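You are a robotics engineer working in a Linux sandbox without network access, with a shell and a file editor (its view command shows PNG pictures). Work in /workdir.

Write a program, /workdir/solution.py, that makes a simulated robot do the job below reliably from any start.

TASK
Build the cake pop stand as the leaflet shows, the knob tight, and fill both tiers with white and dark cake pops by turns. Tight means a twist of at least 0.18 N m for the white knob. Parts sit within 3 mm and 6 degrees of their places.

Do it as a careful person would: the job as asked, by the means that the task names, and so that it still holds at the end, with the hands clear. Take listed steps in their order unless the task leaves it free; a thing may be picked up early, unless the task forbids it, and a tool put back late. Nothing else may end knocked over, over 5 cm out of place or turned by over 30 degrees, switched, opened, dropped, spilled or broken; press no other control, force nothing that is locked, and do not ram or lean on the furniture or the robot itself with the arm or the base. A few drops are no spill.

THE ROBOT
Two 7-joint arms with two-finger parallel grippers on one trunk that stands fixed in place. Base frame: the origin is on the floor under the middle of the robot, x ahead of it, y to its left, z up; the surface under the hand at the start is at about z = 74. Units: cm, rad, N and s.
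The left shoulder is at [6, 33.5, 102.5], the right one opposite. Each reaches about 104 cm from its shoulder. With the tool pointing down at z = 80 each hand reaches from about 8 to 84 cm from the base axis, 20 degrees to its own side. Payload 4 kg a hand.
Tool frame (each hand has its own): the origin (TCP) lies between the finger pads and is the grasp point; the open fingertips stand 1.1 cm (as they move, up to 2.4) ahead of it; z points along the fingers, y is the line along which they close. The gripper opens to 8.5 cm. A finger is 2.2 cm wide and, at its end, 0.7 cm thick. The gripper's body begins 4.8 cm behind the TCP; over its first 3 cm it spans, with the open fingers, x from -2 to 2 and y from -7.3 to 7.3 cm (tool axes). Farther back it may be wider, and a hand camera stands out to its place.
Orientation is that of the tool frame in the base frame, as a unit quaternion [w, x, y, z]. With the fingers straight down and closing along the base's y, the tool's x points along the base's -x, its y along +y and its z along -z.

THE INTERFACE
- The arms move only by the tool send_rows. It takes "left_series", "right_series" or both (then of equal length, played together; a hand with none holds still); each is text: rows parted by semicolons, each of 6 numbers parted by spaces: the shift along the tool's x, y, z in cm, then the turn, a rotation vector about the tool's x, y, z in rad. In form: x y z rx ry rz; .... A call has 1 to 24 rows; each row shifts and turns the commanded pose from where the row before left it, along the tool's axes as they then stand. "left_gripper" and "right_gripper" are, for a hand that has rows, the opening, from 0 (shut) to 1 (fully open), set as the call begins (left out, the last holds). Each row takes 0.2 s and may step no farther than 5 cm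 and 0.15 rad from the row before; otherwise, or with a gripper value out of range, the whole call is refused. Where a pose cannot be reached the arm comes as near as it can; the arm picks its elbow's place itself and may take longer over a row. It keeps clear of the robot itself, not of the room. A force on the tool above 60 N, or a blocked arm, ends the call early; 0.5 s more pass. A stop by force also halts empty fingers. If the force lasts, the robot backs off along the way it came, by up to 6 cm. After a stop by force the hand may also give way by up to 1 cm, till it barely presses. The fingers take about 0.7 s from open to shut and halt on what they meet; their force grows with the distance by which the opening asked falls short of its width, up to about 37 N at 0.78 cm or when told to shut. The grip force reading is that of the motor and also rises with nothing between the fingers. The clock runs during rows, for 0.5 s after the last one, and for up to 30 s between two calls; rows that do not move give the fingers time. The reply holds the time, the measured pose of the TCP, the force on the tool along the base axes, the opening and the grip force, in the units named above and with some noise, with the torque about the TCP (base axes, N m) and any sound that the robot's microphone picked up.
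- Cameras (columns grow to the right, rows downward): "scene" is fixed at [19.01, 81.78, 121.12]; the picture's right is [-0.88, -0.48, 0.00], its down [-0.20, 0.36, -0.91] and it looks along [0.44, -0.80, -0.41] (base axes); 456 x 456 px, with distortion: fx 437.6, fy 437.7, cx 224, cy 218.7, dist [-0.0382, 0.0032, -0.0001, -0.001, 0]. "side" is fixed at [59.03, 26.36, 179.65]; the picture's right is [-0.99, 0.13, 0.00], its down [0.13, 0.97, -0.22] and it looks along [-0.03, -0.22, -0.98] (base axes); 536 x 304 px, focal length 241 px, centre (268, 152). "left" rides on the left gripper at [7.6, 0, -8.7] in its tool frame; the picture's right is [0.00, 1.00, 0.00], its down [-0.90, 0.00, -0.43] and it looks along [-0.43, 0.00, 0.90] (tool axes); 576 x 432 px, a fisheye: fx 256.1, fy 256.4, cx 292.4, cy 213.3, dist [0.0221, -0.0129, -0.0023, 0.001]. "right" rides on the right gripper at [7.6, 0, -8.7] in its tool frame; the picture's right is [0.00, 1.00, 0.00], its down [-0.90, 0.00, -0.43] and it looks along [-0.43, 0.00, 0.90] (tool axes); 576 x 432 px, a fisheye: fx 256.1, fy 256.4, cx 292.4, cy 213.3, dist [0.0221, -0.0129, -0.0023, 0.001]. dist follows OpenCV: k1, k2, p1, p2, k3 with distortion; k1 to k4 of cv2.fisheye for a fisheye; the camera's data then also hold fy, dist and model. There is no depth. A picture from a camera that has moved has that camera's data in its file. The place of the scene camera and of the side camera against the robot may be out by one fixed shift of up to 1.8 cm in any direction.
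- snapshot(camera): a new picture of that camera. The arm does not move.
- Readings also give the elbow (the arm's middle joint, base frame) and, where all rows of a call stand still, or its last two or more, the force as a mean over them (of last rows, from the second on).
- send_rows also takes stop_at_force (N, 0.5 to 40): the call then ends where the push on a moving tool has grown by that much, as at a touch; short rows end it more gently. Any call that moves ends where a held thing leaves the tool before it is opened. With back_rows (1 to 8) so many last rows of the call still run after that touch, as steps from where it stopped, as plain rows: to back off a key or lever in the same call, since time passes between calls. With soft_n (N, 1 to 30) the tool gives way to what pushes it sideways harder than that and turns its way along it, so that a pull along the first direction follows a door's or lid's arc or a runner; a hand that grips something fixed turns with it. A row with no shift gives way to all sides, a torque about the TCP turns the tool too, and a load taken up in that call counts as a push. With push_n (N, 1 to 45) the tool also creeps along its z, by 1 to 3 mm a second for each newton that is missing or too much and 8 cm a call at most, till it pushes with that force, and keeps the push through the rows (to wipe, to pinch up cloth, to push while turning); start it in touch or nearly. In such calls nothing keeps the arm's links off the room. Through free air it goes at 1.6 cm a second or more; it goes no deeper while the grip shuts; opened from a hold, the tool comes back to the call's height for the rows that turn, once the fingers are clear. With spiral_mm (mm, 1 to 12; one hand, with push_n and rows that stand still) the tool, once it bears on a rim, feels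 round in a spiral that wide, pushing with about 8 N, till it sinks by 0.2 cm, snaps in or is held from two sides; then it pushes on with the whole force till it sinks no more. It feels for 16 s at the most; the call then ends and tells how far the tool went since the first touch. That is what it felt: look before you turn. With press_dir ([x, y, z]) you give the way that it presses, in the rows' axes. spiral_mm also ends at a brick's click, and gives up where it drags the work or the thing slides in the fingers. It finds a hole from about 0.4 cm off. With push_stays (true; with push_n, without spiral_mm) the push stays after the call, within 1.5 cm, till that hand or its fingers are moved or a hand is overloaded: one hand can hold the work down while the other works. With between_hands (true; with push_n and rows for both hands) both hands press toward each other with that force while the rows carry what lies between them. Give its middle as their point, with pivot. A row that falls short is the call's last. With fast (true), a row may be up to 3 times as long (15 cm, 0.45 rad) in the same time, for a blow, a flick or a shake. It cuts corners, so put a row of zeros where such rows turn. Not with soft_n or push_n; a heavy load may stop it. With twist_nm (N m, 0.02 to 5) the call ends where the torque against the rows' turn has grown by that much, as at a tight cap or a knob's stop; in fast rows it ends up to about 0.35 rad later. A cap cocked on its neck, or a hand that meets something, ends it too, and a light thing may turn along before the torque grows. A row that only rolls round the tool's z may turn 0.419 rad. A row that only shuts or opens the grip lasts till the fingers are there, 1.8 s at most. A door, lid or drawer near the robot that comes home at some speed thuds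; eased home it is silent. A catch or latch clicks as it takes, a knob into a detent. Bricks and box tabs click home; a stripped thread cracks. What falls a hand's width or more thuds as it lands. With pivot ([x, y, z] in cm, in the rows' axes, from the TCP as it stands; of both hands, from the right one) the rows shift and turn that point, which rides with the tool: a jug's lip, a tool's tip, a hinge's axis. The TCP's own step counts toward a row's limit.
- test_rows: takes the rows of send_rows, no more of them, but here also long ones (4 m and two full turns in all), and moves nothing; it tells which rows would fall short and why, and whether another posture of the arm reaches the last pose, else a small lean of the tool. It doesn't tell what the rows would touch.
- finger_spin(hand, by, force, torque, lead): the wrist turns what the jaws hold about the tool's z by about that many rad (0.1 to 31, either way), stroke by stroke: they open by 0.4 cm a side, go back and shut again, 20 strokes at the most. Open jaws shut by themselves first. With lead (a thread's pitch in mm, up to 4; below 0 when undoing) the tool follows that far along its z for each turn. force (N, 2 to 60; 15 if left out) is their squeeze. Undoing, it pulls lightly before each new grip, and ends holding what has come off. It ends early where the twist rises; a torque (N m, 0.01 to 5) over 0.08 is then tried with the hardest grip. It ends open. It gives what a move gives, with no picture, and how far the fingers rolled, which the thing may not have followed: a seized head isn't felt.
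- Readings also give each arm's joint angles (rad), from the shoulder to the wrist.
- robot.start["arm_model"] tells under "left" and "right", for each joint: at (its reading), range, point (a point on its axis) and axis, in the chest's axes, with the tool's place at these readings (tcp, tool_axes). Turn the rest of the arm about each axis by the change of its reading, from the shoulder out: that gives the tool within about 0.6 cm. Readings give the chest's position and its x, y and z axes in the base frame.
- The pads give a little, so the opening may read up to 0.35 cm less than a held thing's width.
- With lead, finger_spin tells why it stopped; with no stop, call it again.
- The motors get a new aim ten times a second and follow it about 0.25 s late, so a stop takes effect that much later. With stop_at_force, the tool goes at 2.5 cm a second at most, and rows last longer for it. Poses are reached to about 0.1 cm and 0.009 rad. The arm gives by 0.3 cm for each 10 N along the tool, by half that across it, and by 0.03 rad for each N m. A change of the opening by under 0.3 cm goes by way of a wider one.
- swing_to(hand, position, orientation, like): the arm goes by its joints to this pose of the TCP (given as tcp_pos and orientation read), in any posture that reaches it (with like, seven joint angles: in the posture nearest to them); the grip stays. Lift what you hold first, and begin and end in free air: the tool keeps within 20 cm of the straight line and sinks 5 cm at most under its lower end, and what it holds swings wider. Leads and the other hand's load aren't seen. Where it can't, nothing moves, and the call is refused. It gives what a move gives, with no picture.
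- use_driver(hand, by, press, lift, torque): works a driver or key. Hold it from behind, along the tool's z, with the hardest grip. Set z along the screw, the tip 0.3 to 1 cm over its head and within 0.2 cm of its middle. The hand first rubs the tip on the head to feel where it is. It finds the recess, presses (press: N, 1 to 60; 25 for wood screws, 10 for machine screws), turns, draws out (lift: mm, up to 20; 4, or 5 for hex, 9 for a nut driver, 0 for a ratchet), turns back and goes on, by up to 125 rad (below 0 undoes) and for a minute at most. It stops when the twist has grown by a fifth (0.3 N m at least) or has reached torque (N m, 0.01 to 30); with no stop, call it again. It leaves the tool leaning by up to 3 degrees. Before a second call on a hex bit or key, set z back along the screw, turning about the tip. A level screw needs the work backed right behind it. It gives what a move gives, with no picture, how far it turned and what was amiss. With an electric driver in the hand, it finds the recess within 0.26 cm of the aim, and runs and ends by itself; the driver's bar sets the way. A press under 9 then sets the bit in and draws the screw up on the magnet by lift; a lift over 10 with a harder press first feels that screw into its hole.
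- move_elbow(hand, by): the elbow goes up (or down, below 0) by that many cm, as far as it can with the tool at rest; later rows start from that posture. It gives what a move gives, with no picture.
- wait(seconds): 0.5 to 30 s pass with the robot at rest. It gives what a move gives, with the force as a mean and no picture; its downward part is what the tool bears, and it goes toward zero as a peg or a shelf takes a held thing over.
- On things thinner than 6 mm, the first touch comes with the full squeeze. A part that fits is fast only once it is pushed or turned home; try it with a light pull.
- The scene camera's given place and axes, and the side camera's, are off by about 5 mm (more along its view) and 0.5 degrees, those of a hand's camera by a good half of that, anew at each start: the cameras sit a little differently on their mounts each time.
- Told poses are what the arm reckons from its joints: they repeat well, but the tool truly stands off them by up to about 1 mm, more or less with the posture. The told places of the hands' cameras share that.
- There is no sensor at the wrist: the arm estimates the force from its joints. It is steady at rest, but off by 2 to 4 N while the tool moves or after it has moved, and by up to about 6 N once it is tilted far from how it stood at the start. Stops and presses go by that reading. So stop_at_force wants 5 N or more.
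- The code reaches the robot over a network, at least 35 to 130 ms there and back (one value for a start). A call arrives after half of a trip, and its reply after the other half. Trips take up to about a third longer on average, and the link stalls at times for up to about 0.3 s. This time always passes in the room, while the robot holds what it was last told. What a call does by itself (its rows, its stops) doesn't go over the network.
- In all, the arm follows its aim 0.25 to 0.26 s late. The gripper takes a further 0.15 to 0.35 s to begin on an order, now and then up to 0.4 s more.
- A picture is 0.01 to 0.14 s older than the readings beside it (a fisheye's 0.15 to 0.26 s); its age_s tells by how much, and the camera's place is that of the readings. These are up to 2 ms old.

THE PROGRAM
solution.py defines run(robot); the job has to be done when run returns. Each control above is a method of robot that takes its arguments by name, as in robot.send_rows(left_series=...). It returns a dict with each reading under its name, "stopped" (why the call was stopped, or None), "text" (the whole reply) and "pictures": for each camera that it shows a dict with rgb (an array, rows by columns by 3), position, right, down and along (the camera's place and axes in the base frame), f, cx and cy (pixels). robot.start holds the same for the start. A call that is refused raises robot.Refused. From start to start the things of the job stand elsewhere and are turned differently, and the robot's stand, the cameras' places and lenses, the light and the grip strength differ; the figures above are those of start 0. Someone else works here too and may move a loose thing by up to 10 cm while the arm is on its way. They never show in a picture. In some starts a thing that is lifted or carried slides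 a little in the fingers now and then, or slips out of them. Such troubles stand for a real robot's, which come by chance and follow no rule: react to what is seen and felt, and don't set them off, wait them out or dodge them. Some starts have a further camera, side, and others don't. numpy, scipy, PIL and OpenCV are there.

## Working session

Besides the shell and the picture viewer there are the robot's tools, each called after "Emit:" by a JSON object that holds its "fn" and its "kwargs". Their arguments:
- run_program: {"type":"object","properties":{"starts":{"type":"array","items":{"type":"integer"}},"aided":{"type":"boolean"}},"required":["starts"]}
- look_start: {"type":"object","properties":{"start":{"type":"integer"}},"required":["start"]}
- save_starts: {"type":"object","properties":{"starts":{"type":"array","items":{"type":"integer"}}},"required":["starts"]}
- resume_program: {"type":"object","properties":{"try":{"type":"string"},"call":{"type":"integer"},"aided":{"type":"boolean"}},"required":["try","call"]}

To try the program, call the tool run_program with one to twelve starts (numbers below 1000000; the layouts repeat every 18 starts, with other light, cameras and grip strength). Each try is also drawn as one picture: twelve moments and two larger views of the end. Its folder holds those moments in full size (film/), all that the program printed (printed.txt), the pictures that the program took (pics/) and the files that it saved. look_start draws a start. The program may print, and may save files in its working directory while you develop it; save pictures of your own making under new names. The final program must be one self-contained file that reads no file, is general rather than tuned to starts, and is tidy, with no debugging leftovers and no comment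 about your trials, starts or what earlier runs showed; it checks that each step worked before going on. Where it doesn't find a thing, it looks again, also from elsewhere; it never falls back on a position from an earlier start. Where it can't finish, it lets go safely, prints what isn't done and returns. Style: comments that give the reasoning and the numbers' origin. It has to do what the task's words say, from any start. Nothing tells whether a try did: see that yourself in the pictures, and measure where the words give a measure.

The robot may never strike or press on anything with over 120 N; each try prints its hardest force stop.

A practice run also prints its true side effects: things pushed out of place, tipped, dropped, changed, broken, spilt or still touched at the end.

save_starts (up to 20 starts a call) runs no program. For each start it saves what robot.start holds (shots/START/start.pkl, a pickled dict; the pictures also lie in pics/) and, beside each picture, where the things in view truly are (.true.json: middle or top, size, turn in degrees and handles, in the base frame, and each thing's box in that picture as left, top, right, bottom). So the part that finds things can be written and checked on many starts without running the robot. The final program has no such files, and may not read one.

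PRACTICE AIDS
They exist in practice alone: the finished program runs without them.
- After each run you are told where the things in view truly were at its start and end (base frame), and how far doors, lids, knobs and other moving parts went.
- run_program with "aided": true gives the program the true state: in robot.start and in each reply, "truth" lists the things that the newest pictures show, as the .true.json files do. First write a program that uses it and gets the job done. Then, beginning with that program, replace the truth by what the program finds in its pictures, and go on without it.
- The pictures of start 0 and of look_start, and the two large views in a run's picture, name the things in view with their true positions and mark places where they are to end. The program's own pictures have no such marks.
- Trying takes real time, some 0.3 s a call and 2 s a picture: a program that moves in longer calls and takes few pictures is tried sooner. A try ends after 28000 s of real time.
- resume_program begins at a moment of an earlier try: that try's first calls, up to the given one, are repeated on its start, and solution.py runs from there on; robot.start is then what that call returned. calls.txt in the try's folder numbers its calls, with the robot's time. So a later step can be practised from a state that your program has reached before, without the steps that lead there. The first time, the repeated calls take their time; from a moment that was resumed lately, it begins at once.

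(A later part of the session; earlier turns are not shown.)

```bash
cd /workdir; sed -n 1,360p src/j_job.py
```

```text
# ------------------------------------------------------------------ the job

# Where each hand looks from, as x, y to its own side, z and forward lean.  With a lean of
# CAMERA_TILT the camera looks straight down.  All are above the finished stand.
LOOKOUTS = [(42, 38, 100, 0), (42, 12, 100, 0), (71, 12, 97, CAMERA_TILT), (71, 38, 97, CAMERA_TILT),
            (49, 38, 97, CAMERA_TILT), (49, 12, 97, CAMERA_TILT)]
# While something is missing or can't be got at, it looks again from these shifts in x and y.
DETOURS = [(0, 0), (3, 9), (-3, -11)]
TOUCH = 9.0             # N; the force reading is off by up to 4 N while the tool moves
KNOB_OPENING = 4.7      # 0.9 cm to spare on each side of the knob
THREAD_PITCH = 1.25     # mm, that of an M8 rod
KNOB_ENTRY = 0.38       # the knob goes this far onto the rod before the threads meet
FIRST_WIND = 2.35       # rad: what the wrist can turn in one go from the middle of its range
TIGHT = 0.23            # N m: the 0.18 asked for, and twice the error of a mean of twelve readings
HARDEST_GRIP = 28.0     # N; the pads slip at 0.01 N m for each N, and from 0.35 N m on the held foot may turn too
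# Where a stick tries for its hole, in cm along the camera's view and across it.  It finds
# the hole from 0.25 cm off, and a picture errs most along the view.
PECKS = [(0, 0), (0.4, 0), (-0.4, 0), (0.2, 0.35), (0.2, -0.35), (-0.2, 0.35), (-0.2, -0.35),
         (0.8, 0), (-0.8, 0), (0.6, 0.35), (0.6, -0.35), (-0.6, 0.35), (-0.6, -0.35), (0, 0.7), (0, -0.7)]
MOST_MOVES = 70         # the job takes 14, and one more for each thing that has to be taken anew
MOST_TROUBLES = 14
MOST_MISHAPS = 3        # with one thing in hand; then it is put down, to be taken anew


class Job:
    def __init__(self, robot):
        self.robot, self.world = robot, World()
        self.arms = [Arm(robot, side) for side in ('left', 'right')]
        self.arms[0].other, self.arms[1].other = self.arms[::-1]
        self.calibrated = False
        self.surveyed = False       # nothing has been touched since the last survey
        self.doubt = True           # it has to look round before the next move
        self.detour = 0             # how many surveys in a row have shown no move to make
        self.troubles = 0
        self.mishaps = 0            # troubles with the thing that is now in hand
        self.twist = 0.0            # N m that the knob was felt to bear
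        self.tier_slack = 0.045     # rad by which the tier may stand askew; each try to turn it adds a little

    def holder(self):
        return next((arm for arm in self.arms if arm.held), None)

    # -------------------------------------------------------------- getting about

    def go(self, arm, pose):
        arm.aim = pose
        legs = route(arm, pose, self.world.obstacles() + [OtherHand(arm.other)])
        # Every third pose makes a row, and a repeated one keeps the arm from cutting the corner.
        arm.follow([leg[i] for leg in legs for i in [*range(3, len(leg), 3), -1, -1]][:-1])
        if legs and arm.pose.misses(legs[-1][-1], 0.5, 0.04):
            raise Trouble(f'the {arm.side} arm fell short')

    def go_home(self, arm):
        if arm.pose.misses(arm.home, 1.0, 0.1):
            try:
                self.go(arm, arm.home)
            except Trouble:
                # A swing sinks by up to 5 cm, so it begins that far above the finished stand.
                height = max(arm.home.tcp[2] + arm.overhang / 2, arm.pose.tcp[2])
                arm.feel(arm.within_reach(Pose(at_height(arm.pose.tcp, height), arm.pose.axes)), 20, 2.0)
        # With the elbow up, no joint is more than 0.5 rad off at home.
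        if arm.pose.misses(arm.home, 1.0, 0.1) or abs(arm.joints - EASY_JOINTS).max() > 0.9:
            arm.swing_home()

    # -------------------------------------------------------------- looking

    def lookout(self, arm, x, y, z, lean):
        self.go(arm, arm.within_reach(Pose([x, y, z + arm.overhang], leaning([0, -lean, 0], np.pi))))
        view = arm.look()
        if arm.held:
            hide_thing(view, arm.load)
        return view

    def calibrate(self, arm, views):
        """The pads at two openings tell where the camera sits on the hand."""
        self.go(arm, Pose([49, 25 * arm.sign, 97], arm.pose.axes))
        arm.grip(3.0)
        arm.mount = fit_mount([views[0], views[-1], arm.look()]).values
        for view in views:
            view.set_mount(arm.mount)

    def look_round(self):
        views, foot, (ahead, aside) = [], self.world.foot, DETOURS[self.detour]
        for arm in sorted(self.arms, key=lambda arm: not arm.pose.misses(arm.home, 1.0, 0.1)):
            self.go_home(arm.other)
            self.go_home(arm)
            if not arm.held:
                arm.grip(OPEN)
            places = [(x + ahead, (y + aside) * arm.sign, z, lean) for x, y, z, lean in LOOKOUTS]
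            if 'knob' in self.world.built:
                # The pops on the stand hide each other, except from nearly straight above.
                places += [(foot.middle[0] - CAMERA_PLACE[0] + dx, foot.middle[1] + 4 * arm.sign, 104, 0) for dx in (4, -4)]
            own = [self.lookout(arm, *place) for place in places]
            if not self.calibrated:
                self.calibrate(arm, own)
            views += own
        self.calibrated = True
        return views

    def note(self, part):
        """A part that has been seen counts as built if it sits on the rod as the leaflet shows."""
        world = self.world
        done = world.on_rod(part) and part.end[2] < SEATS[part.kind] + 0.5 and part.kind != 'knob'
        if done and part.kind == 'tier':
            askew = wrap(bearing(part.spoke) - world.foot.yaw - world.tier_turn, TAU / 4)
            print('   askew %.1f' % np.degrees(askew))
            done, self.tier_slack = abs(askew) < self.tier_slack, self.tier_slack + 0.012
            world.tier_turn += askew * done
        if done:
            world.built.append(part.kind)
        else:
            world.things.append(part)

    def survey(self):
        """Finds everything anew."""
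        views, world = self.look_round(), self.world
        foot, block, leaflet = find_wood(views)
        if not foot:
            self.detour = (self.detour + 1) % len(DETOURS)
            raise Trouble('the foot is not in sight')
        planted = [(hole.owner, hole.index) for hole in world.holes() if world.filled(hole)] if world.foot else []
        # The foot looks the same every 60 degrees, but the colours of its holes don't.
        yaw = world.foot.yaw + wrap(foot.yaw - world.foot.yaw, TAU / 6) if world.foot else foot.yaw
        world.foot, world.block, world.leaflet = Foot(*foot.middle[:2], yaw), block, leaflet or world.leaflet
        world.tray, world.cup, world.things = find_tray(views), find_cup(views) or world.cup, []
        in_hand = [arm.held.kind for arm in self.arms if arm.held]
        loose = [kind for kind in PARTS if kind not in world.built + in_hand]
        for kind in sorted(loose, key=lambda kind: kind != 'tier'):
            part = find_tier(views, world) if kind == 'tier' else find_part(kind, views, world)
            if kind == world.next_part():
                # A part that slipped out of the fingers may have fallen onto the rod.
                part = find_on_rod(kind, views, world) or part or find_on_rod(kind, views, world, stuck=True)
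            if part:
                self.note(part)
        # A part that has rolled against the leaflet shows how much of the card's margin is free.
        for part in world.things if world.leaflet else []:
            overlap = np.clip(-world.leaflet.gap(part.beads()[:, :3]).min(), 0, 0.5)
            world.leaflet = Leaflet(*world.leaflet.values + [overlap / np.cos(Leaflet.LEAN), 0, 0])
        if 'tier' in world.built:
            face = world.foot.centre(TIER_TOP)
            hole = hole_pattern_yaw(near_views(views, face), face, TIER_HOLE_RING, 4)
            world.tier_turn += wrap(hole - world.foot.yaw - world.tier_turn, TAU / 4)
        world.things += find_pops(views, world)
        hidden = [standing_in(hole, hole.colour) for hole in world.holes()
                  if (hole.owner, hole.index) in planted and not world.pop_in(hole)]
        print('   hidden', [(pop.origin, still_stands(pop, views)) for pop in hidden])
        world.things += [pop for pop in hidden if still_stands(pop, views)]
        print('   survey', world.foot.values.round(2), '%.0f' % np.degrees(world.tier_turn), world.built, ' '.join(t.kind[:3] + ('' if not world.hole_of(t) else ':' + world.hole_of(t).owner[0]) for t in world.things))
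        self.surveyed = True

    def look_at_load(self, arm):
        """A picture in which the held thing has been measured and then masked."""
        view = arm.look()
        load = sight_held(arm, view)
        if not load:
            kind = arm.held.kind
            if arm.opening < 1:     # a stick is too thin for the opening to tell whether it is there
                arm.held = None
            raise Trouble(f'the {NAMES[kind]} does not show in the fingers')
        arm.load = load.is_pop and arm.width > 1 and sight_stick(load, view, self.world) or load
        hide_thing(view, arm.load)
        return view

    def sight_foot(self, view):
        foot = sight_slab(self.world.foot, view, self.world)
        if not foot:
            raise Trouble('the foot is not where it was')
        self.world.foot = foot

    # -------------------------------------------------------------- taking

    def reach(self, move):
        """Puts the open fingers round a thing; returns it as last seen, or None if the move has to be planned anew."""
        arm, world, thing, pose = move.arm, self.world, move.thing, move.pose
        if arm.opening < move.width + move.spare:
            self.go(arm, pose.backed(HOVER))
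            arm.grip(move.width + move.spare)
        else:
            arm.grip(move.width + move.spare)
            self.go(arm, pose.backed(HOVER))
        self.surveyed = False
        for distance in (1.5, 0.0):
            seen = resight(thing, arm.look(), world)
            if not seen or angle_between(seen.axis, thing.axis) > 0.2:
                arm.follow([pose.backed(HOVER)], 1.0)
                if not seen:
                    raise Trouble(f'the {NAMES[thing.kind]} is not where it was')
                world.things[world.things.index(move.thing)] = seen
                return None
            rotation = turn(UP * wrap(bearing(seen.axis) - bearing(thing.axis)) * (not thing.upright))
            pose, thing = Pose(seen.origin + rotation @ (pose.tcp - thing.origin), rotation @ pose.axes), seen
            arm.follow([pose.backed(4.5 if distance else 1.5)], 1.0)
            if arm.feel(pose.backed(distance), TOUCH):
                arm.follow([pose.backed(HOVER)], 1.0)
                raise Trouble(f'the fingers met something on the way to the {NAMES[thing.kind]}')
        return thing

    def take(self, move):
        """Tells whether the thing is in hand."""
        arm, world = move.arm, self.world
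        self.go_home(arm.other)
        thing = self.reach(move)
        if not thing:
            return False
        arm.grip(0.0)
        print('   opening', arm.opening)
        # The pads give by up to 0.35 cm.
        if not -0.45 < arm.opening - move.width < 0.3:
            closed = arm.opening
            arm.grip(move.width + move.spare)
            arm.follow([arm.pose.backed(4.0)], 1.0)
            raise Trouble(f'the fingers closed to {closed:.1f} cm on the {NAMES[thing.kind]}')
        rise = rise_of(thing, world)
        world.things.remove(move.thing)
        # The fingers have centred it.
        gripped = thing.at((arm.pose.tcp - thing.origin) @ thing.axis * (move.width < 1) if thing.is_pop else thing.length / 2)
        sideways = arm.pose.axes[:, 1]
        arm.load, arm.width = thing.moved(np.eye(3), sideways * ((arm.pose.tcp - gripped) @ sideways)), move.width
        self.mishaps = 0
        if not world.on_rod(thing):
            arm.follow([arm.pose.shifted(rise * UP)], 0.8)
        return True

    # -------------------------------------------------------------- putting

    def stances(self, arm, goal):
        """Ways to leave the held thing at the goal.  If the fingers touch the table first, it falls the rest."""
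        on_table = not (self.world.hole_of(goal) or self.world.on_rod(goal))
        for drop in (0.0, 0.6, 1.2, 1.8) if on_table else (0.0,):
            stances = Stances(self.world, [arm], goal, Holds.of(arm), False, drop=drop)
            stances.costs += 5 * drop
            if np.isfinite(stances.costs.min()):
                break
        return stances

    def stance(self, arm, goal):
        """The best pose in which to leave the held thing at the goal."""
        stances = self.stances(arm, goal)
        if not np.isfinite(stances.costs.min()):
            raise Trouble(f'the {NAMES[goal.kind]} does not fit its place as it is held')
        return stances.pose(0, 0)[0]

    def bring(self, arm, goal):
        """To just above the goal; returns a picture from there in which the held thing has been measured."""
        for _ in range(3):
            self.go(arm, self.stance(arm, goal).shifted(rise_of(goal, self.world) * UP))
            before, view = arm.load, self.look_at_load(arm)
            if angle_between(before.axis, arm.load.axis) < 0.12 and norm(before.origin - arm.load.origin) < 0.5:
                return view
        raise Trouble(f'the {NAMES[goal.kind]} keeps shifting in the fingers')

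    def sink(self, arm, floor, slack):
        """Straight down, to `slack` past the floor at most; returns how far above the floor the held thing ends."""
        drop = arm.load.end[2] - floor + slack
        touched = arm.feel(arm.pose.shifted(-drop * UP), TOUCH, max(drop / 20, 0.2))
        print('   sink %.2f' % (arm.load.end[2] - floor), touched, arm.force)
        return arm.load.end[2] - floor

    def release(self, arm, thing):
        """Lets go, backs off and looks whether the thing has stayed."""
        arm.let_go(arm.width + RELEASE)
        arm.follow([arm.pose.backed(4.0)], 1.0)
        seen = resight(thing, arm.look(), self.world)
        if not seen:
            raise Trouble(f'the {NAMES[thing.kind]} did not stay where it was put')
        return seen

    def lay(self, arm, goal):
        """The held thing onto the table.  It comes down slowly from high enough for a stick that hangs."""
        self.go(arm, self.stance(arm, goal).shifted(STICK_LENGTH * UP))
        arm.load = sight_held(arm, arm.look()) or arm.load
        place = arm.aimed(as_let_go(goal))
        if not arm.feel(place.shifted(1.5 * UP), TOUCH, 0.5):
            arm.feel(place, TOUCH, 0.25)
        settled = standing_on(goal.at(goal.length / 2), goal.kind) if goal.steep else goal
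        self.world.things.append(self.release(arm, settled))

    def sight_mouth(self, arm, hole):
        """Measures the held stick and a hole; returns the hole's mouth.

        The stick would hide the hole, so its tip goes beside it.  Seen in one picture and so
        close together, the two share the camera's errors.  What remains is the tip's distance
        from the camera, and that is known too once the tip touches the wood.
        """
        world, sides = self.world, heading(np.arange(12) * TAU / 12)
        poses, obstacles = arm.tip_at(hole.mouth).shifted(1.15 * sides), world.obstacles()
        room = gripper_gaps(poses.shifted(0.5 * UP), gripper_boxes(arm.opening), obstacles, arm.held).min(1)
        in_view = view_gaps(poses, hole.mouth + 1.15 * sides, obstacles)
        nearer = sides @ unit((arm.pose.camera - arm.load.end) * [1, 1, 0])
        off_the_wood = world.room(hole.mouth + 1.8 * sides - 0.3 * UP) > 0
        costs = 3 * off_the_wood + np.maximum(2 * nearer, -0.4 * nearer) - 3 * np.minimum(room, 0.5) - np.minimum(in_view, 1)
        beside = poses[costs.argmin()]
        arm.follow([beside.shifted(1.8 * UP)], 0.6)
        touched = arm.feel(beside.shifted(0.9 * UP), TOUCH) or arm.feel(beside.shifted(-1.4 * UP), 7, 0.12)
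        view = self.look_at_load(arm)
        sight, sunk = arm.load.end - view.position, hole.mouth[2] - arm.load.end[2]
        print('   touch', touched, (sight * sunk / sight[2]).round(2))
        if touched:
            arm.load = arm.load.moved(np.eye(3), sight * sunk / sight[2])
        arm.follow([arm.pose.shifted((0.6 if touched else 2.2) * UP)], 0.5)
        mouth = sight_hole(hole, view)
        return hole.mouth if mouth is None else mouth

    def peck(self, arm, mouth, depth, pecks):
        """Lowers the stick at a hole's mouth, and then round it; tells whether it has gone home."""
        onward = unit((arm.load.end - arm.pose.camera) * [1, 1, 0])
        poses = arm.tip_at(mouth + 0.5 * UP).shifted(np.array(pecks) @ [onward, np.cross(UP, onward)])
        room = gripper_gaps(poses, gripper_boxes(arm.opening), self.world.obstacles()).min(1)
        for pose in poses[room > min(room[0], 0.2) - 0.1]:
            arm.follow([pose], 0.5)
            short = self.sink(arm, mouth[2] - depth, 0.9)
            if 0.45 < short < depth - 0.6:
                # It is in the hole, and what stopped it was friction.
                short = self.sink(arm, mouth[2] - depth, 0.9)
            if abs(short) < 0.55:
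                return True
            arm.follow([arm.pose.shifted((depth - short + 0.5) * UP)], 0.6)
            if abs(short - depth) > 0.6:
                break       # it met neither the wood nor the hole's bottom, so it isn't held as thought
        return False

    def plant(self, arm, hole):
        """The held pop into a hole."""
        world, kind = self.world, arm.held.kind
        view = self.bring(arm, standing_in(hole, kind))
        if hole.colour:
            self.sight_foot(view)
        else:
            world.block = sight_slab(world.block, view, world) or world.block
        hole = next(other for other in world.holes() if (other.owner, other.index) == (hole.owner, hole.index))
        for count in (3, 7, len(PECKS)):
            if self.peck(arm, self.sight_mouth(arm, hole), hole.depth, PECKS[:count]):
                world.things.append(self.release(arm, standing_in(hole, kind)))
                return
        arm.follow([arm.pose.shifted(1.5 * UP)], 0.6)
        self.mishaps = MOST_MISHAPS
        raise Trouble(f'the stick does not go into the hole in the {hole.owner}')

    def at_depth(self, arm, depth):
        """The pose that holds a part plumb, so far down the rod."""
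        kind = arm.held.kind
        return arm.aimed(self.world.seat(kind).moved(np.eye(3), (ROD_TOP - depth - SEATS[kind]) * UP))

    def onto_rod(self, arm, entry):
        """The held part over the rod's tip, by `entry` cm if nothing stops it."""
        self.sight_foot(self.bring(arm, self.world.seat(arm.held.kind)))
        arm.follow([self.at_depth(arm, -0.8)], 0.5)
        self.sight_foot(self.look_at_load(arm))
        arm.follow([self.at_depth(arm, -0.4)], 0.5)
        touched = arm.feel(self.at_depth(arm, entry + 0.1), TOUCH, 0.2)
        print('   entry %.2f' % (ROD_TOP - arm.load.end[2]), touched, arm.force)
        return not touched

    def feel_round(self, arm):
        """A held part that bears on the rod's tip, or jams on it, is worked loose in a spiral."""
        r = arm.send(still(4), push_n=8, spiral_mm=4, press_dir=arm.held.axis.tolist())
        print('   spiral %.2f' % (ROD_TOP - arm.load.end[2]), r, arm.force)

    def lift_off_rod(self, arm):
```

```bash
cd /workdir; sed -n 360,700p src/j_job.py
```

```text
    def lift_off_rod(self, arm):
        arm.feel(arm.pose.shifted((ROD_TOP + 1.4 - arm.load.end[2]) * UP), 20, 0.5)

    def leave_on_rod(self, arm):
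        """The tier rolls in the fingers on its way down the rod, so it is turned once more on its seat."""
        seat = self.world.seat(arm.held.kind)
        if seat.kind == 'tier':
            tier = sight_held(arm, arm.look()) or arm.load
            rotation = turn(UP * wrap(bearing(seat.spoke) - bearing(tier.spoke), TAU / 4))
            print('   turn tier %.1f' % np.degrees(turn_vector(rotation)[2]))
            arm.follow(list(glide(arm.pose, arm.pose.turned(rotation, seat.origin)))[1:])
        self.note(self.release(arm, seat))

    def stack(self, arm):
        """The held part down the rod to its seat."""
        kind = arm.held.kind
        if self.world.on_rod(arm.load):
            stuck = arm.feel(self.at_depth(arm, ROD_TOP - arm.load.end[2] - 0.1), 20, 0.2)
        else:
            stuck = not self.onto_rod(arm, 1.0)
        for _ in range(4):
            if stuck:
                self.feel_round(arm)
            stuck = self.sink(arm, SEATS[kind], 0.05) > 0.4
            if not stuck:
                return self.leave_on_rod(arm)
        self.lift_off_rod(arm)
        raise Trouble(f'the {NAMES[kind]} does not go down the rod')

    # -------------------------------------------------------------- the knob

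    def hold_foot(self, arm):
        pose, cost = pressing_pose(self.world, arm)
        if not np.isfinite(cost):
            raise Trouble(f'the {arm.side} hand has no room to hold the foot')
        arm.grip(0.0)
        self.go(arm, pose.backed(HOVER))
        arm.follow([pose.backed(1.0).shifted(0.3 * UP), pose.shifted(0.7 * UP)], 1.0)
        if not arm.feel(pose.shifted(-0.7 * UP), 6, 0.2):
            arm.follow([pose.backed(HOVER)], 1.0)
            raise Trouble('the foot is not where it was')
        arm.send(still(6), push_n=25, push_stays=True, press_dir=(-UP @ arm.pose.axes).tolist())
        print('   press', (arm.pose.tcp - pose.tcp).round(2), arm.force)

    def start_thread(self, arm):
        """The held knob onto the rod, and far enough round that a light pull no longer lifts it."""
        def wind(angle, **options):
            arm.send([[0, 0, 0, *angle / 17 * arm.held.axis]] * 17, pivot=arm.held.origin.tolist(), **options)

        self.onto_rod(arm, KNOB_ENTRY)
        for _ in range(2):
            wind(FIRST_WIND, push_n=6, press_dir=arm.held.axis.tolist())
            pressed = arm.pose
            arm.feel(pressed.shifted(0.7 * UP), TOUCH, 0.15)
            print('   pulled %.2f rose %.2f' % (ROD_TOP - arm.load.end[2], arm.pose.tcp[2] - pressed.tcp[2]), arm.force)
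            if arm.pose.tcp[2] < pressed.tcp[2] + 0.25:
                knob = Thing('knob', self.world.foot.centre(ROD_TOP - KNOB_ENTRY + PARTS['knob'][1]))
                self.world.things.append(self.release(arm, knob))
                return
            wind(-FIRST_WIND)
            self.feel_round(arm)
        self.lift_off_rod(arm)
        raise Trouble('the knob does not catch the thread')

    def spin(self, arm, grasp):
        """Spins the knob till it resists: it has 5.7 turns to go.  The fingers end open, back at the grasp."""
        for _ in range(4):
            stopped = arm.take(self.robot.finger_spin(hand=arm.side, by=12, force=20, torque=0.3, lead=THREAD_PITCH))
            print('   spin', stopped, arm.joints[6])
            if stopped:
                break
        arm.grip(KNOB_OPENING)
        arm.roll(-arm.joints[6])
        arm.follow([grasp], 0.5)

    def knob_height(self, arm, grasp):
        """How far the knob stands above its seat, felt with shut fingers on its top."""
        seated = Pose(at_height(grasp.tcp, SEATS['knob'] + PARTS['knob'][1] + fingertip(0)), grasp.axes)
        arm.follow([seated.shifted(1.5 * UP)], 1.0)
        arm.grip(0.0)
        arm.feel(seated.shifted(-0.7 * UP), 6, 0.12)
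        height = arm.pose.tcp[2] - seated.tcp[2]
        arm.follow([seated.shifted(1.5 * UP)], 1.0)
        arm.grip(KNOB_OPENING)
        print('   knob height %.2f' % height)
        if height < -0.4:
            raise Trouble('the knob is not on the rod')
        if arm.feel(grasp, TOUCH):
            raise Trouble('the fingers met something on the way to the knob')
        return height

    def tight_opening(self, arm):
        """The opening to ask for that squeezes the knob with HARDEST_GRIP, or with all that the fingers have."""
        arm.grip(0.0)
        most, opening = arm.squeeze, arm.opening - 0.7
        if most < HARDEST_GRIP + 2:
            return 0.0
        # The force grows to its most over 0.8 cm of opening; where that begins is found by trying.
        for _ in range(2):
            arm.grip(KNOB_OPENING)
            arm.grip(opening)
            opening += 0.8 * (arm.squeeze - HARDEST_GRIP) / most
        return max(opening, 0.0)

    def wrench(self, arm):
        """Turns the seated knob on till the pads slip, stroke after stroke; returns the twist that it bears.

        One reading of the twist is off by 0.08 N m, so it takes the mean of twelve, less
        that of as many with open fingers.  With a weak grip each new stroke gains a little.
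        """
        def stroke(opening):
            arm.grip(opening)
            if not 2 * PARTS['knob'][0] - 0.6 < arm.opening:
                raise Trouble('the knob is no longer between the fingers')
            readings = []
            for _ in range(4):
                arm.roll(0.3)
                readings.append(-arm.moment @ arm.pose.ahead)
            arm.grip(KNOB_OPENING)
            arm.roll(-1.2)
            return np.mean(readings)

        tight = self.tight_opening(arm)
        print('   squeeze', arm.squeeze, tight)
        arm.grip(KNOB_OPENING)
        arm.roll(-0.6)
        idle, twists = np.mean([stroke(KNOB_OPENING) for _ in range(3)]), []
        while len(twists) < 4 or len(twists) < 12 and np.mean(twists[-3:]) < TIGHT:
            twists.append(stroke(tight) - idle)
        print('   twists', np.array(twists))
        return np.mean(twists)

    def tighten(self, arm):
        """Screws the knob on the rod down to its seat."""
        world = self.world
        knob = next(filter(world.on_rod, world.things))
        stances = Stances(world, [arm], knob, HOLDS['knob'], True)
        move = Move(stances, stances)
        if not np.isfinite(move.cost) or not self.reach(move):
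            raise Trouble(f'the {arm.side} hand cannot get at the knob')
        # With their tips 0.8 cm above its seat, the pads hold the knob's bulge all the way down.
        grasp = Pose(at_height(arm.pose.tcp, SEATS['knob'] + 0.8 + fingertip(move.width)), arm.pose.axes)
        try:
            arm.feel(grasp, TOUCH)
            for _ in range(3):
                self.spin(arm, grasp)
                height = self.knob_height(arm, grasp)
                if height < 0.15:       # the wrench's strokes make up for that much
                    break
            if height > 0.35:
                raise Trouble('the knob binds before it is down')
            self.twist = self.wrench(arm)
            print(f'The knob bears a twist of about {self.twist:.2f} N m.')
        finally:
            arm.grip(KNOB_OPENING)
            arm.follow([grasp.backed(5.0)], 1.0)
        world.things.remove(knob)
        world.built.append('knob')

    def screw_on(self, arm):
        """The stand would turn along with the knob, so the other hand holds it down."""
        helper = arm.other
        self.surveyed = False
        if arm.held:
            self.bring(arm, self.world.seat('knob'))
            arm.raise_elbow()       # the other wrist may have to pass under it
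        else:
            self.go_home(arm)
        self.hold_foot(helper)
        try:
            if arm.held:
                self.start_thread(arm)
            self.tighten(arm)
        finally:
            # Its aim lies 0.8 cm deeper than it stands, for the push.
            lifted = helper.pose.shifted(2.2 * UP)
            helper.follow([lifted, lifted, lifted.backed(HOVER)], 0.8)
        self.go_home(arm)

    # -------------------------------------------------------------- what comes next

    def put(self, arm, goal):
        self.go_home(arm.other)
        self.surveyed = False
        hole = self.world.hole_of(goal)
        if hole:
            self.plant(arm, hole)
        elif not self.world.on_rod(goal):
            self.lay(arm, goal)
        elif goal.kind == 'knob':
            self.screw_on(arm)
        else:
            self.stack(arm)

    def wanted(self):
        """The places that the leaflet's next step fills."""
        world = self.world
        if world.next_part():
            return [world.seat(world.next_part())]
        holes = [hole for hole in world.holes() if hole.colour and not world.filled(hole)]
        # The far holes go first, so that no hand has to reach over a pop that it has set.
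        return [standing_in(hole, hole.colour) for hole in sorted(holes, key=lambda hole: -hole.mouth[0])
                if hole.owner == holes[0].owner and not world.pop_in(hole)]

    def goal_for(self, arm, rest):
        """Where the thing that is still in hand after a trouble can go: its place, or else the table."""
        def easiest(goals):
            costs = [self.stances(arm, goal).costs.min() for goal in goals]
            return goals[np.argmin(costs)] if np.isfinite(min(costs, default=np.inf)) else None

        kind, places = arm.held.kind, [place for place in rests(self.world, arm.load) if not self.world.hole_of(place)]
        goal = easiest([goal for goal in self.wanted() if goal.kind == kind and arm.width > 1 and not rest]) or easiest(places)
        # A stick that is held too steeply to lie gives way once its tip is on the table.
        for pitch in np.radians([30, 42, 54]):
            if not goal and arm.held.is_pop and arm.width > 1:
                arm.held, self.mishaps = Thing(kind, arm.held.origin, [np.sin(pitch), 0, np.cos(pitch)]), MOST_MISHAPS
                goal = easiest(places)
        if not goal:
            raise Trouble(f'there is no place for the {NAMES[kind]}')
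        return goal

    def set_aside(self, thing):
        if thing.toppled:
            return stand_up(self.world, self.arms, thing)
        return relay(self.world, self.arms, Stances(self.world, self.arms, thing, HOLDS[thing.kind], True), [])[0]

    def next_move(self):
        world, goals = self.world, self.wanted()
        spare = [thing for thing in world.things if not (world.hole_of(thing) and world.filled(world.hole_of(thing)))]
        # What lies on the stand, or stands in a wrong hole, would be in the way.
        stand = [world.foot] + [world.seat(kind) for kind in world.built]
        for thing in spare:
            points = thing.beads()[:, :3]
            if points[:, 2].max() > FOOT_TOP and min(solid.gap(points).min() for solid in stand) < 0.8:
                move = self.set_aside(thing)
                if move:
                    return move
        for goal in goals:
            things = [thing for thing in spare if thing.kind == goal.kind]
            move = things and plan(world, self.arms, things, goal)
            if move:
                return move
        # What is needed can't be got at, or the way to its place is blocked, so something has to make room.
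        needed = [thing for thing in spare if thing.kind in [goal.kind for goal in goals]]
        neighbours = [other for reach in (ELBOW_ROOM / 2, ELBOW_ROOM) for other in spare for thing in needed
                      if other is not thing and other.gap(thing.beads()[:, :3]).min() < reach]
        near_foot = [thing for thing in spare if needed and world.foot.gap(at_height(thing.origin, TABLE)) < 8]
        return next(filter(None, map(self.set_aside, dict.fromkeys(neighbours + near_foot))), None)

    def step(self):
        """One move; tells whether there was any to make."""
        world, arm = self.world, self.holder()
        unfinished = next(filter(world.on_rod, world.things), None)
        if arm:
            self.put(arm, self.goal_for(arm, self.mishaps >= MOST_MISHAPS))
        elif unfinished:
            stances = Stances(world, self.arms, unfinished, HOLDS[unfinished.kind], True)
            move = Move(stances, stances)
            if not np.isfinite(move.cost):
                return False
            if unfinished.kind == 'knob':
                self.screw_on(move.arm)
            elif self.take(move):
                self.stack(move.arm)
        else:
            move = self.next_move()
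            if not move:
                return False
            u = move.dbg[0]
            print(move.thing.kind, move.thing.origin.round(1), '->', move.goal.origin.round(1), move.arm.side, 'pitch %.0f yaw %.0f style %d cost %.1f' % (np.degrees(np.arctan2(u[0], u[2])), np.degrees(np.arcsin(u[1])), move.dbg[1], move.cost))
            if self.take(move):
                self.put(move.arm, move.goal)
        return True

    @contextlib.contextmanager
    def guarded(self):
        """Tells of a trouble and goes on; later plans shun the pose at which it came."""
        try:
            yield
        except (Trouble, self.robot.Refused) as trouble:
            print(f'Trouble: {trouble}.')
            self.troubles, self.mishaps, self.doubt = self.troubles + 1, self.mishaps + 1, True
            for arm in self.arms:
                if arm.aim and arm.aim is not arm.home:
                    arm.shunned.append(arm.aim)

    def undone(self):
        world = self.world
        holes = [hole for hole in world.holes() if hole.colour and not world.filled(hole)] if world.foot else []
        return ([f'the {NAMES[kind]}' for kind in PARTS if kind not in world.built]
                + [f'a {NAMES[hole.colour]} in the {hole.owner}' for hole in holes])

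    def work(self):
        """Move by move.  After a trouble, and before it believes that nothing is left to do, it looks round."""
        for arm in self.arms:
            with self.guarded():
                arm.swing_home()
        for _ in range(MOST_MOVES):
            with self.guarded():
                if self.doubt:
                    self.survey()
                self.doubt = not self.step()
                self.detour = self.detour + 1 if self.doubt and self.surveyed else 0
            if self.detour and not self.undone() or self.detour == len(DETOURS) or self.troubles > MOST_TROUBLES:
                break

    def set_down(self, arm):
        """The last resort: with the fingers down over free table, and lower till something touches."""
        self.go_home(arm)
        spot = free_spots(self.world, arm.load)[0]
        self.go(arm, arm.within_reach(Pose(at_height(spot, arm.home.tcp[2]), arm.home.axes)))
        arm.feel(Pose(at_height(arm.pose.tcp, TABLE), arm.pose.axes), TOUCH, 0.5)
        arm.let_go(arm.width + RELEASE)
        arm.follow([arm.pose.backed(HOVER)], 1.0)

    def finish(self):
        """Puts down what is still in hand, takes the hands away and tells what isn't done."""
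        for put_down in (lambda arm: self.put(arm, self.goal_for(arm, True)), self.set_down):
            if self.holder():
                with self.guarded():
                    put_down(self.holder())
        for arm in self.arms:
            with self.guarded():
                self.go_home(arm)
        undone = self.undone()
        # A knob that runs free reads about 0.05 N m.
        if 'knob' in self.world.built and self.twist < 0.08:
            undone.append('the knob may not be tight')
        print('Not done: ' + ', '.join(undone) + '.' if undone else 'The stand is built and filled.')


def run(robot):
    job = Job(robot)
    job.work()
    job.finish()
```

```bash
cd /workdir; sed -n 1,270p src/g_find.py
```

```text
# ------------------------------------------------------------------ finding things

CELL = 0.25
GRID = np.stack(np.meshgrid(np.arange(20, 100, CELL), np.arange(-54, 82, CELL), [0.0], indexing='ij'), -1)[:, :, 0]


def trust(view, points):
    """Near and steep views count most."""
    sight = view.position - points
    distance = norm(sight)
    return ramp(sight[..., 2] / distance, 0.4, 0.9) * np.minimum(25 / distance, 1.2) ** 2


def fuse(views, points, score):
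    """The mean over the views of score(view, points), which is NaN where a view can't tell."""
    total, weights = 0.0, 0.15      # a lone poor view is not believed
    for view in views:
        value = score(view, points)
        weight = trust(view, points) * np.isfinite(value)
        total, weights = total + weight * np.nan_to_num(value), weights + weight
    return total / weights


def woodiness(view, points):
    return ramp(view.read(WARM, points), 0.2, 0.45)


def best_patch(plan, depth_inside, band, yaws=(0.0,)):
    """Where a shape best fits the plan: high within `band` of its border, low just outside.

    depth_inside(x, y) tells how far inside the shape a point lies.  Returns score, x, y, yaw.
    """
    x, y = np.mgrid[-18:18 + CELL:CELL, -18:18 + CELL:CELL]
    found = []
    for yaw in yaws:
        depth = depth_inside(x * np.cos(yaw) + y * np.sin(yaw), y * np.cos(yaw) - x * np.sin(yaw))
        inside, outside = (depth > 0.1) & (depth < band), (depth < -0.2) & (depth > -0.3 - min(band, 1))
        score = cv2.filter2D(np.float32(plan), -1, np.float32(inside / inside.sum() - outside / outside.sum()))
        cell = np.unravel_index(score.argmax(), score.shape)
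        found.append((score[cell], *GRID[cell][:2], yaw))
    return max(found)


def best_rectangle(plan, half, band):
    return best_patch(plan, lambda x, y: np.minimum(half[0] - abs(x), half[1] - abs(y)), band,
                      np.radians(np.arange(-90, 90, 3)))


def best_disc(plan, radius):
    return best_patch(plan, lambda x, y: radius - np.hypot(x, y), radius)[:3]


def hole_pattern_yaw(views, centre, ring, count, up=UP):
    """The bearing of one of `count` holes that are spread evenly round a centre: each is dark, or has a pop in it."""
    yaws = np.radians(np.arange(0, 360 / count, 1.0))
    spokes = heading(yaws[:, None] + np.arange(count) * TAU / count) @ shortest_turn(UP, up).T

    def darkness(view, points):
        round_it = (view.read(LIGHT, points - 0.7 * spokes) + view.read(LIGHT, points + 0.7 * spokes)) / 2
        return 1 - view.read(LIGHT, points) / round_it

    def ball(view, points):
        return ball_votes(view, points.reshape(-1, 3)).max(0).reshape(points.shape[:-1])

    mouths = centre + ring * spokes
    balls = fuse(views, mouths + (STICK_LENGTH - HOLE_DEPTH) * UP, ball)
    return yaws[np.maximum(fuse(views, mouths, darkness), balls).sum(1).argmax()]


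def near_views(views, point, count=5):
    """The views that show a point best."""
    merits = [trust(view, point) * view.sees(point + 1.5 * heading(np.arange(6) * TAU / 6)).mean() for view in views]
    return [views[i] for i in np.argsort(merits)[::-1][:count] if merits[i] > 0.03]


def find_wood(views):
    """The foot, the drying block and the leaflet; None for what isn't seen."""
    plan = fuse(views, GRID + (FOOT_TOP + 0.4) * UP, woodiness)
    foot = block = leaflet = None
    score, x, y = best_disc(plan, FOOT_RADIUS)
    if score > 0.5:
        centre = np.array([x, y, FOOT_TOP])
        near = near_views(views, centre)
        yaw = wrap(hole_pattern_yaw(near, centre, FOOT_HOLE_RING, 6) - np.pi / 2, TAU / 6)
        foot, _ = fit_slab(Foot(x, y, yaw), near)
        plan[norm(GRID - foot.middle) < FOOT_RADIUS + 1] = 0
    score, *place = best_rectangle(plan, BLOCK_HALF, 9)
    if score > 0.4:
        block, _ = fit_slab(Block(*place), near_views(views, np.array([*place[:2], BLOCK_TOP])))
        plan[np.all(abs(block.local(GRID)) < BLOCK_HALF + 1, -1)] = 0
    score, x, y = best_disc(plan, TIER_RADIUS)
    if score > 0.55:
        plan[norm(GRID - [x, y, 0]) < TIER_RADIUS + 1] = 0
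    # The two brown pictures of the leaflet's lowest row are 20 cm apart, and at this
    # height they lie 1.9 cm behind its lower edge.
    score, x, y, yaw = best_patch(plan, lambda x, y: 2.8 - np.hypot(1.4 * x, abs(y) - 10), 3,
                                  np.radians(np.arange(-24, 25, 3)))
    if score > 0.35:
        leaflet = Leaflet(x - 1.9 * np.cos(yaw), y - 1.9 * np.sin(yaw), yaw)
        leaflet, _ = fit_slab(leaflet, near_views(views, leaflet.printed(0, 5)), (0.7, 0.7, 0.05), (9, 6, 4, 2.5))
    return foot, block, leaflet


def find_tray(views):
    """The tray, by its dark rim; the wooden things have dark edges too, and are left out."""
    points = GRID + (TRAY_RIM - 0.3) * UP
    wood = ndimage.binary_dilation(fuse(views, points, woodiness) > 0.3, iterations=5)
    plan = fuse(views, points, lambda view, points: 1 - view.read(LIGHT, points))
    ridge = np.clip(ndimage.white_tophat(plan, 7), 0, 0.15) / 0.15
    score, *place = best_rectangle(ridge * ~wood, TRAY_HALF, 0.6)
    if score > 0.15:
        return fit_slab(Tray(*place), near_views(views, np.array([*place[:2], TRAY_FLOOR])), reaches=(4, 2.5, 2))[0]


def find_cup(views):
    """The cup is the one blue thing: blue from its unglazed foot up to its rim."""
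    def blueness(view, points):
        return np.fmin(*(ramp(view.read(WARM, points + z * UP), -0.06, -0.14) for z in (TABLE + 3, CUP_TOP - 0.3)))

    score, x, y = best_disc(fuse(views, GRID, blueness), CUP_RADIUS)
    if score > 0.1:
        near = near_views(views, np.array([x, y, CUP_TOP - 4]), 3)
        return fit_slab(Cup(x, y, 0.0), near, (2, 2, 1e-3), (20, 12, 6, 3))[0]


def peaks(score, least, count, gap=2.0):
    """The places of the highest local maxima in a plan."""
    tops = np.argwhere((score == ndimage.maximum_filter(score, int(2 * gap / CELL))) & (score > least))
    return [GRID[tuple(cell)] for cell in sorted(tops, key=lambda cell: -score[tuple(cell)])[:count]]


def bright_disc(view, points, radius):
    """How well a plan shows a white disc that is brighter than its surroundings on every side."""
    light = view.read(LIGHT, points)
    steps = []
    for way in heading(np.arange(12) * TAU / 12)[:, :2] / CELL:
        inner, outer = (np.roll(light, np.int32(np.round(-way * r)), (0, 1)) for r in (radius - 0.5, radius + 0.5))
        steps.append(np.clip(np.log(inner / outer) / 0.15, -1, 1))
    colour = ndimage.gaussian_filter(view.read(WARM, points), 2, truncate=2)
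    return np.mean(steps, 0) * ramp(abs(colour), 0.13, 0.07)


BALL_SIZES = np.geomspace(7, 36, 10)        # radii in pixels


def ball_maps(view):
    """For white and for dark, and for each of BALL_SIZES: how much each pixel looks like a ball's middle."""
    light, warm, yellow, _ = view.channels
    cream = ramp(warm, 0.04, 0.10) * ramp(warm, 0.42, 0.28) * ramp(light, 0.35, 0.5)
    # A dark ball is taken together with its white swirl.
    brown = ramp(light, 0.58, 0.42) * ramp(warm, 0.1, 0.2) * ramp(yellow, 0.09, 0.03)
    brown = cv2.morphologyEx(np.float32(brown), cv2.MORPH_CLOSE, disc_kernel(7))
    maps = np.zeros((2, len(BALL_SIZES)) + view.size, np.float32)
    for i, size in enumerate(BALL_SIZES):
        reach = int(1.5 * size)
        distance = np.hypot(*np.mgrid[-reach:reach + 1, -reach:reach + 1]) / size
        inside, ring = distance < 0.95, (distance > 1.15) & (distance < 1.5)
        kernel = np.float32(inside / inside.sum() - ring / ring.sum())
        shows = cv2.filter2D(np.float32(view.free), -1, np.float32(inside / inside.sum())) > 0.85
        for j, plane in enumerate((cream * (1 - brown), brown)):
            maps[j, i] = np.where(shows, cv2.filter2D(np.float32(plane * view.free), -1, kernel), np.nan)
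    return maps


def ball_votes(view, points):
    """Both colours' scores for a ball at each point; NaN out of view."""
    if view.ball_maps is None:
        view.ball_maps = np.float16(ball_maps(view))
    column, row = np.int32(view.project(points).round()).T
    size = view.focal[0] * BALL_RADIUS / norm(points - view.position)
    level = np.int32(np.interp(size, BALL_SIZES, np.arange(len(BALL_SIZES))).round())
    return np.float32(view.ball_maps[:, level, row.clip(0, view.size[0] - 1), column.clip(0, view.size[1] - 1)])


def find_balls(views, world, count):
    """Up to `count` balls of each colour, as (colour, centre, score).

    A ball has to show at the same place in the room, and in the right size, from two
    sides.  Once it is found, the pixels it covers no longer vote, so that rays through two
    different balls can't make up a third.
    """
    layers = []
    for z in np.arange(TABLE + BALL_RADIUS, TIER_TOP + STICK_LENGTH, 0.7):
        points = GRID[::2, ::2].reshape(-1, 3) + z * UP
        liked = sum(np.nan_to_num(ball_votes(view, points)).max(0) > 0.25 for view in views)
        layers.append(points[liked >= 2])
    points = np.concatenate(layers)
    # A ball is clear of the fixtures, and only over the foot and the block can it be high up.
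    holders = [slab.gap(points * [1, 1, 0] + TABLE * UP) for slab in (world.foot, world.block) if slab]
    upheld = (points[:, 2] < BLOCK_TOP + 2.5 * BALL_RADIUS) | (np.min(holders, 0) < 1.5)
    points = points[upheld & (world.room(points) > BALL_RADIUS - 0.7)]
    votes = np.array([ball_votes(view, points) for view in views])
    weights = np.array([trust(view, points) + 0.05 for view in views]) * np.isfinite(votes[:, 0])
    votes, wanted, balls = np.nan_to_num(votes), np.array([count, count]), []
    while wanted.any() and len(points):
        score = np.sum(votes * weights[:, None], 0) / (weights.sum(0) + 0.5)
        score *= (np.sum((votes > 0.25) & (weights[:, None] > 0), 0) >= 2) & (wanted[:, None] > 0)
        colour, best = np.unravel_index(score.argmax(), score.shape)
        if score[colour, best] < 0.17:
            break
        centre = points[best]
        balls.append((COLOURS[colour], centre, score[colour, best]))
        wanted[colour] -= 1
        weights[:, norm(points - centre) < 2.3] = 0
        for i, view in enumerate(views):
            sight = centre - view.position
            weights[i, angle_between(points - view.position, sight) < 1.2 * BALL_RADIUS / norm(sight)] = 0
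    return balls


def directions(count):
    """Unit vectors spread evenly over the sphere."""
    z = np.linspace(-1, 1, count)
    return heading(np.arange(count) * np.pi * (3 - np.sqrt(5))) * np.sqrt(1 - z * z)[:, None] + z[:, None] * UP


def stick_scores(views, world, centre, axes, balls):
    """For each axis, how well a thin white line runs that way from a ball."""
    points = centre + np.linspace(2.1, STICK_LENGTH - 0.3, 12)[:, None] * axes[:, None]

    def ridge(view, points):
        aside = 0.5 * unit(np.cross(axes[:, None], points - view.position))
        light, warm = ([view.read(channel, points + side * aside) for side in (0, 1, -1)] for channel in (LIGHT, WARM))
        brighter = np.log(light[0] / np.maximum(*light[1:]))
        whiter = np.minimum(*warm[1:]) - warm[0]
        value = np.clip(np.maximum(brighter / 0.08, whiter / 0.15), -0.3, 1)
        return np.where(over_balls(points, balls, view) | world.hides(view, points), np.nan, value)

    return fuse(views, points, ridge).mean(1)


def find_stick(views, world, centre, balls):
    """The axis of the stick on a loose ball, and its score."""
    axes = directions(12000)
    gaps = world.room(centre + np.linspace(2, STICK_LENGTH, 9)[:, None] * axes[:, None]).min(1)
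    # A loose stick goes through nothing, and rests on something.  It points up only where
    # it leans on the foot or the block, and then by 45 degrees at most.
    possible = (gaps > -0.2) & (axes[:, 2] < 0.7)
    axes, afloat = axes[possible], ramp(abs(gaps[possible] - STICK_RADIUS), 0, 2.0) ** 0.5
    scores = stick_scores(views, world, centre, axes, balls) * (1 - 0.4 * afloat)
    return axes[scores.argmax()], scores.max()


def fit_ball(colour, centre, views, spread=(0.4, 0.4, 0.4), reaches=(6, 4, 2.5, 2)):
    return Fit(views, lambda origin, view: Thing(colour, origin).ball_edges(view), centre, spread, reaches)


def find_pops(views, world):
    """The cake pops, five of each colour at most."""
    balls = []
    for colour, centre, score in find_balls(views, world, 7):
        fit = fit_ball(colour, centre, near_views(views, centre))
        # Patches of print or shade can pass for a ball's colour, but have no round outline.
        if fit.support > 0.4:
            balls.append((score * fit.support, Thing(colour, fit.values)))
    balls = [ball for _, ball in sorted(balls, key=lambda pair: -pair[0])]
    balls = [ball for colour in COLOURS for ball in [ball for ball in balls if ball.kind == colour][:5]]
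    pops = []
    for ball in balls:
        hole, near = world.hole_of(ball), near_views(views, ball.origin)
        if hole:
            # A ball's height shows less well than the hole's depth tells it.
            centre = at_height(ball.origin, hole.ball[2]) if ball.origin[2] < hole.ball[2] + 0.5 else ball.origin
            pops.append(Thing(ball.kind, centre, hole.mouth - hole.depth * UP - centre))
            continue
        # Shade under a ball makes it seem up to 0.4 cm higher than it lies.
        lying = at_height(ball.origin, world.floor(ball.origin) + BALL_RADIUS)
        if norm(lying - ball.origin) < 0.55:
```

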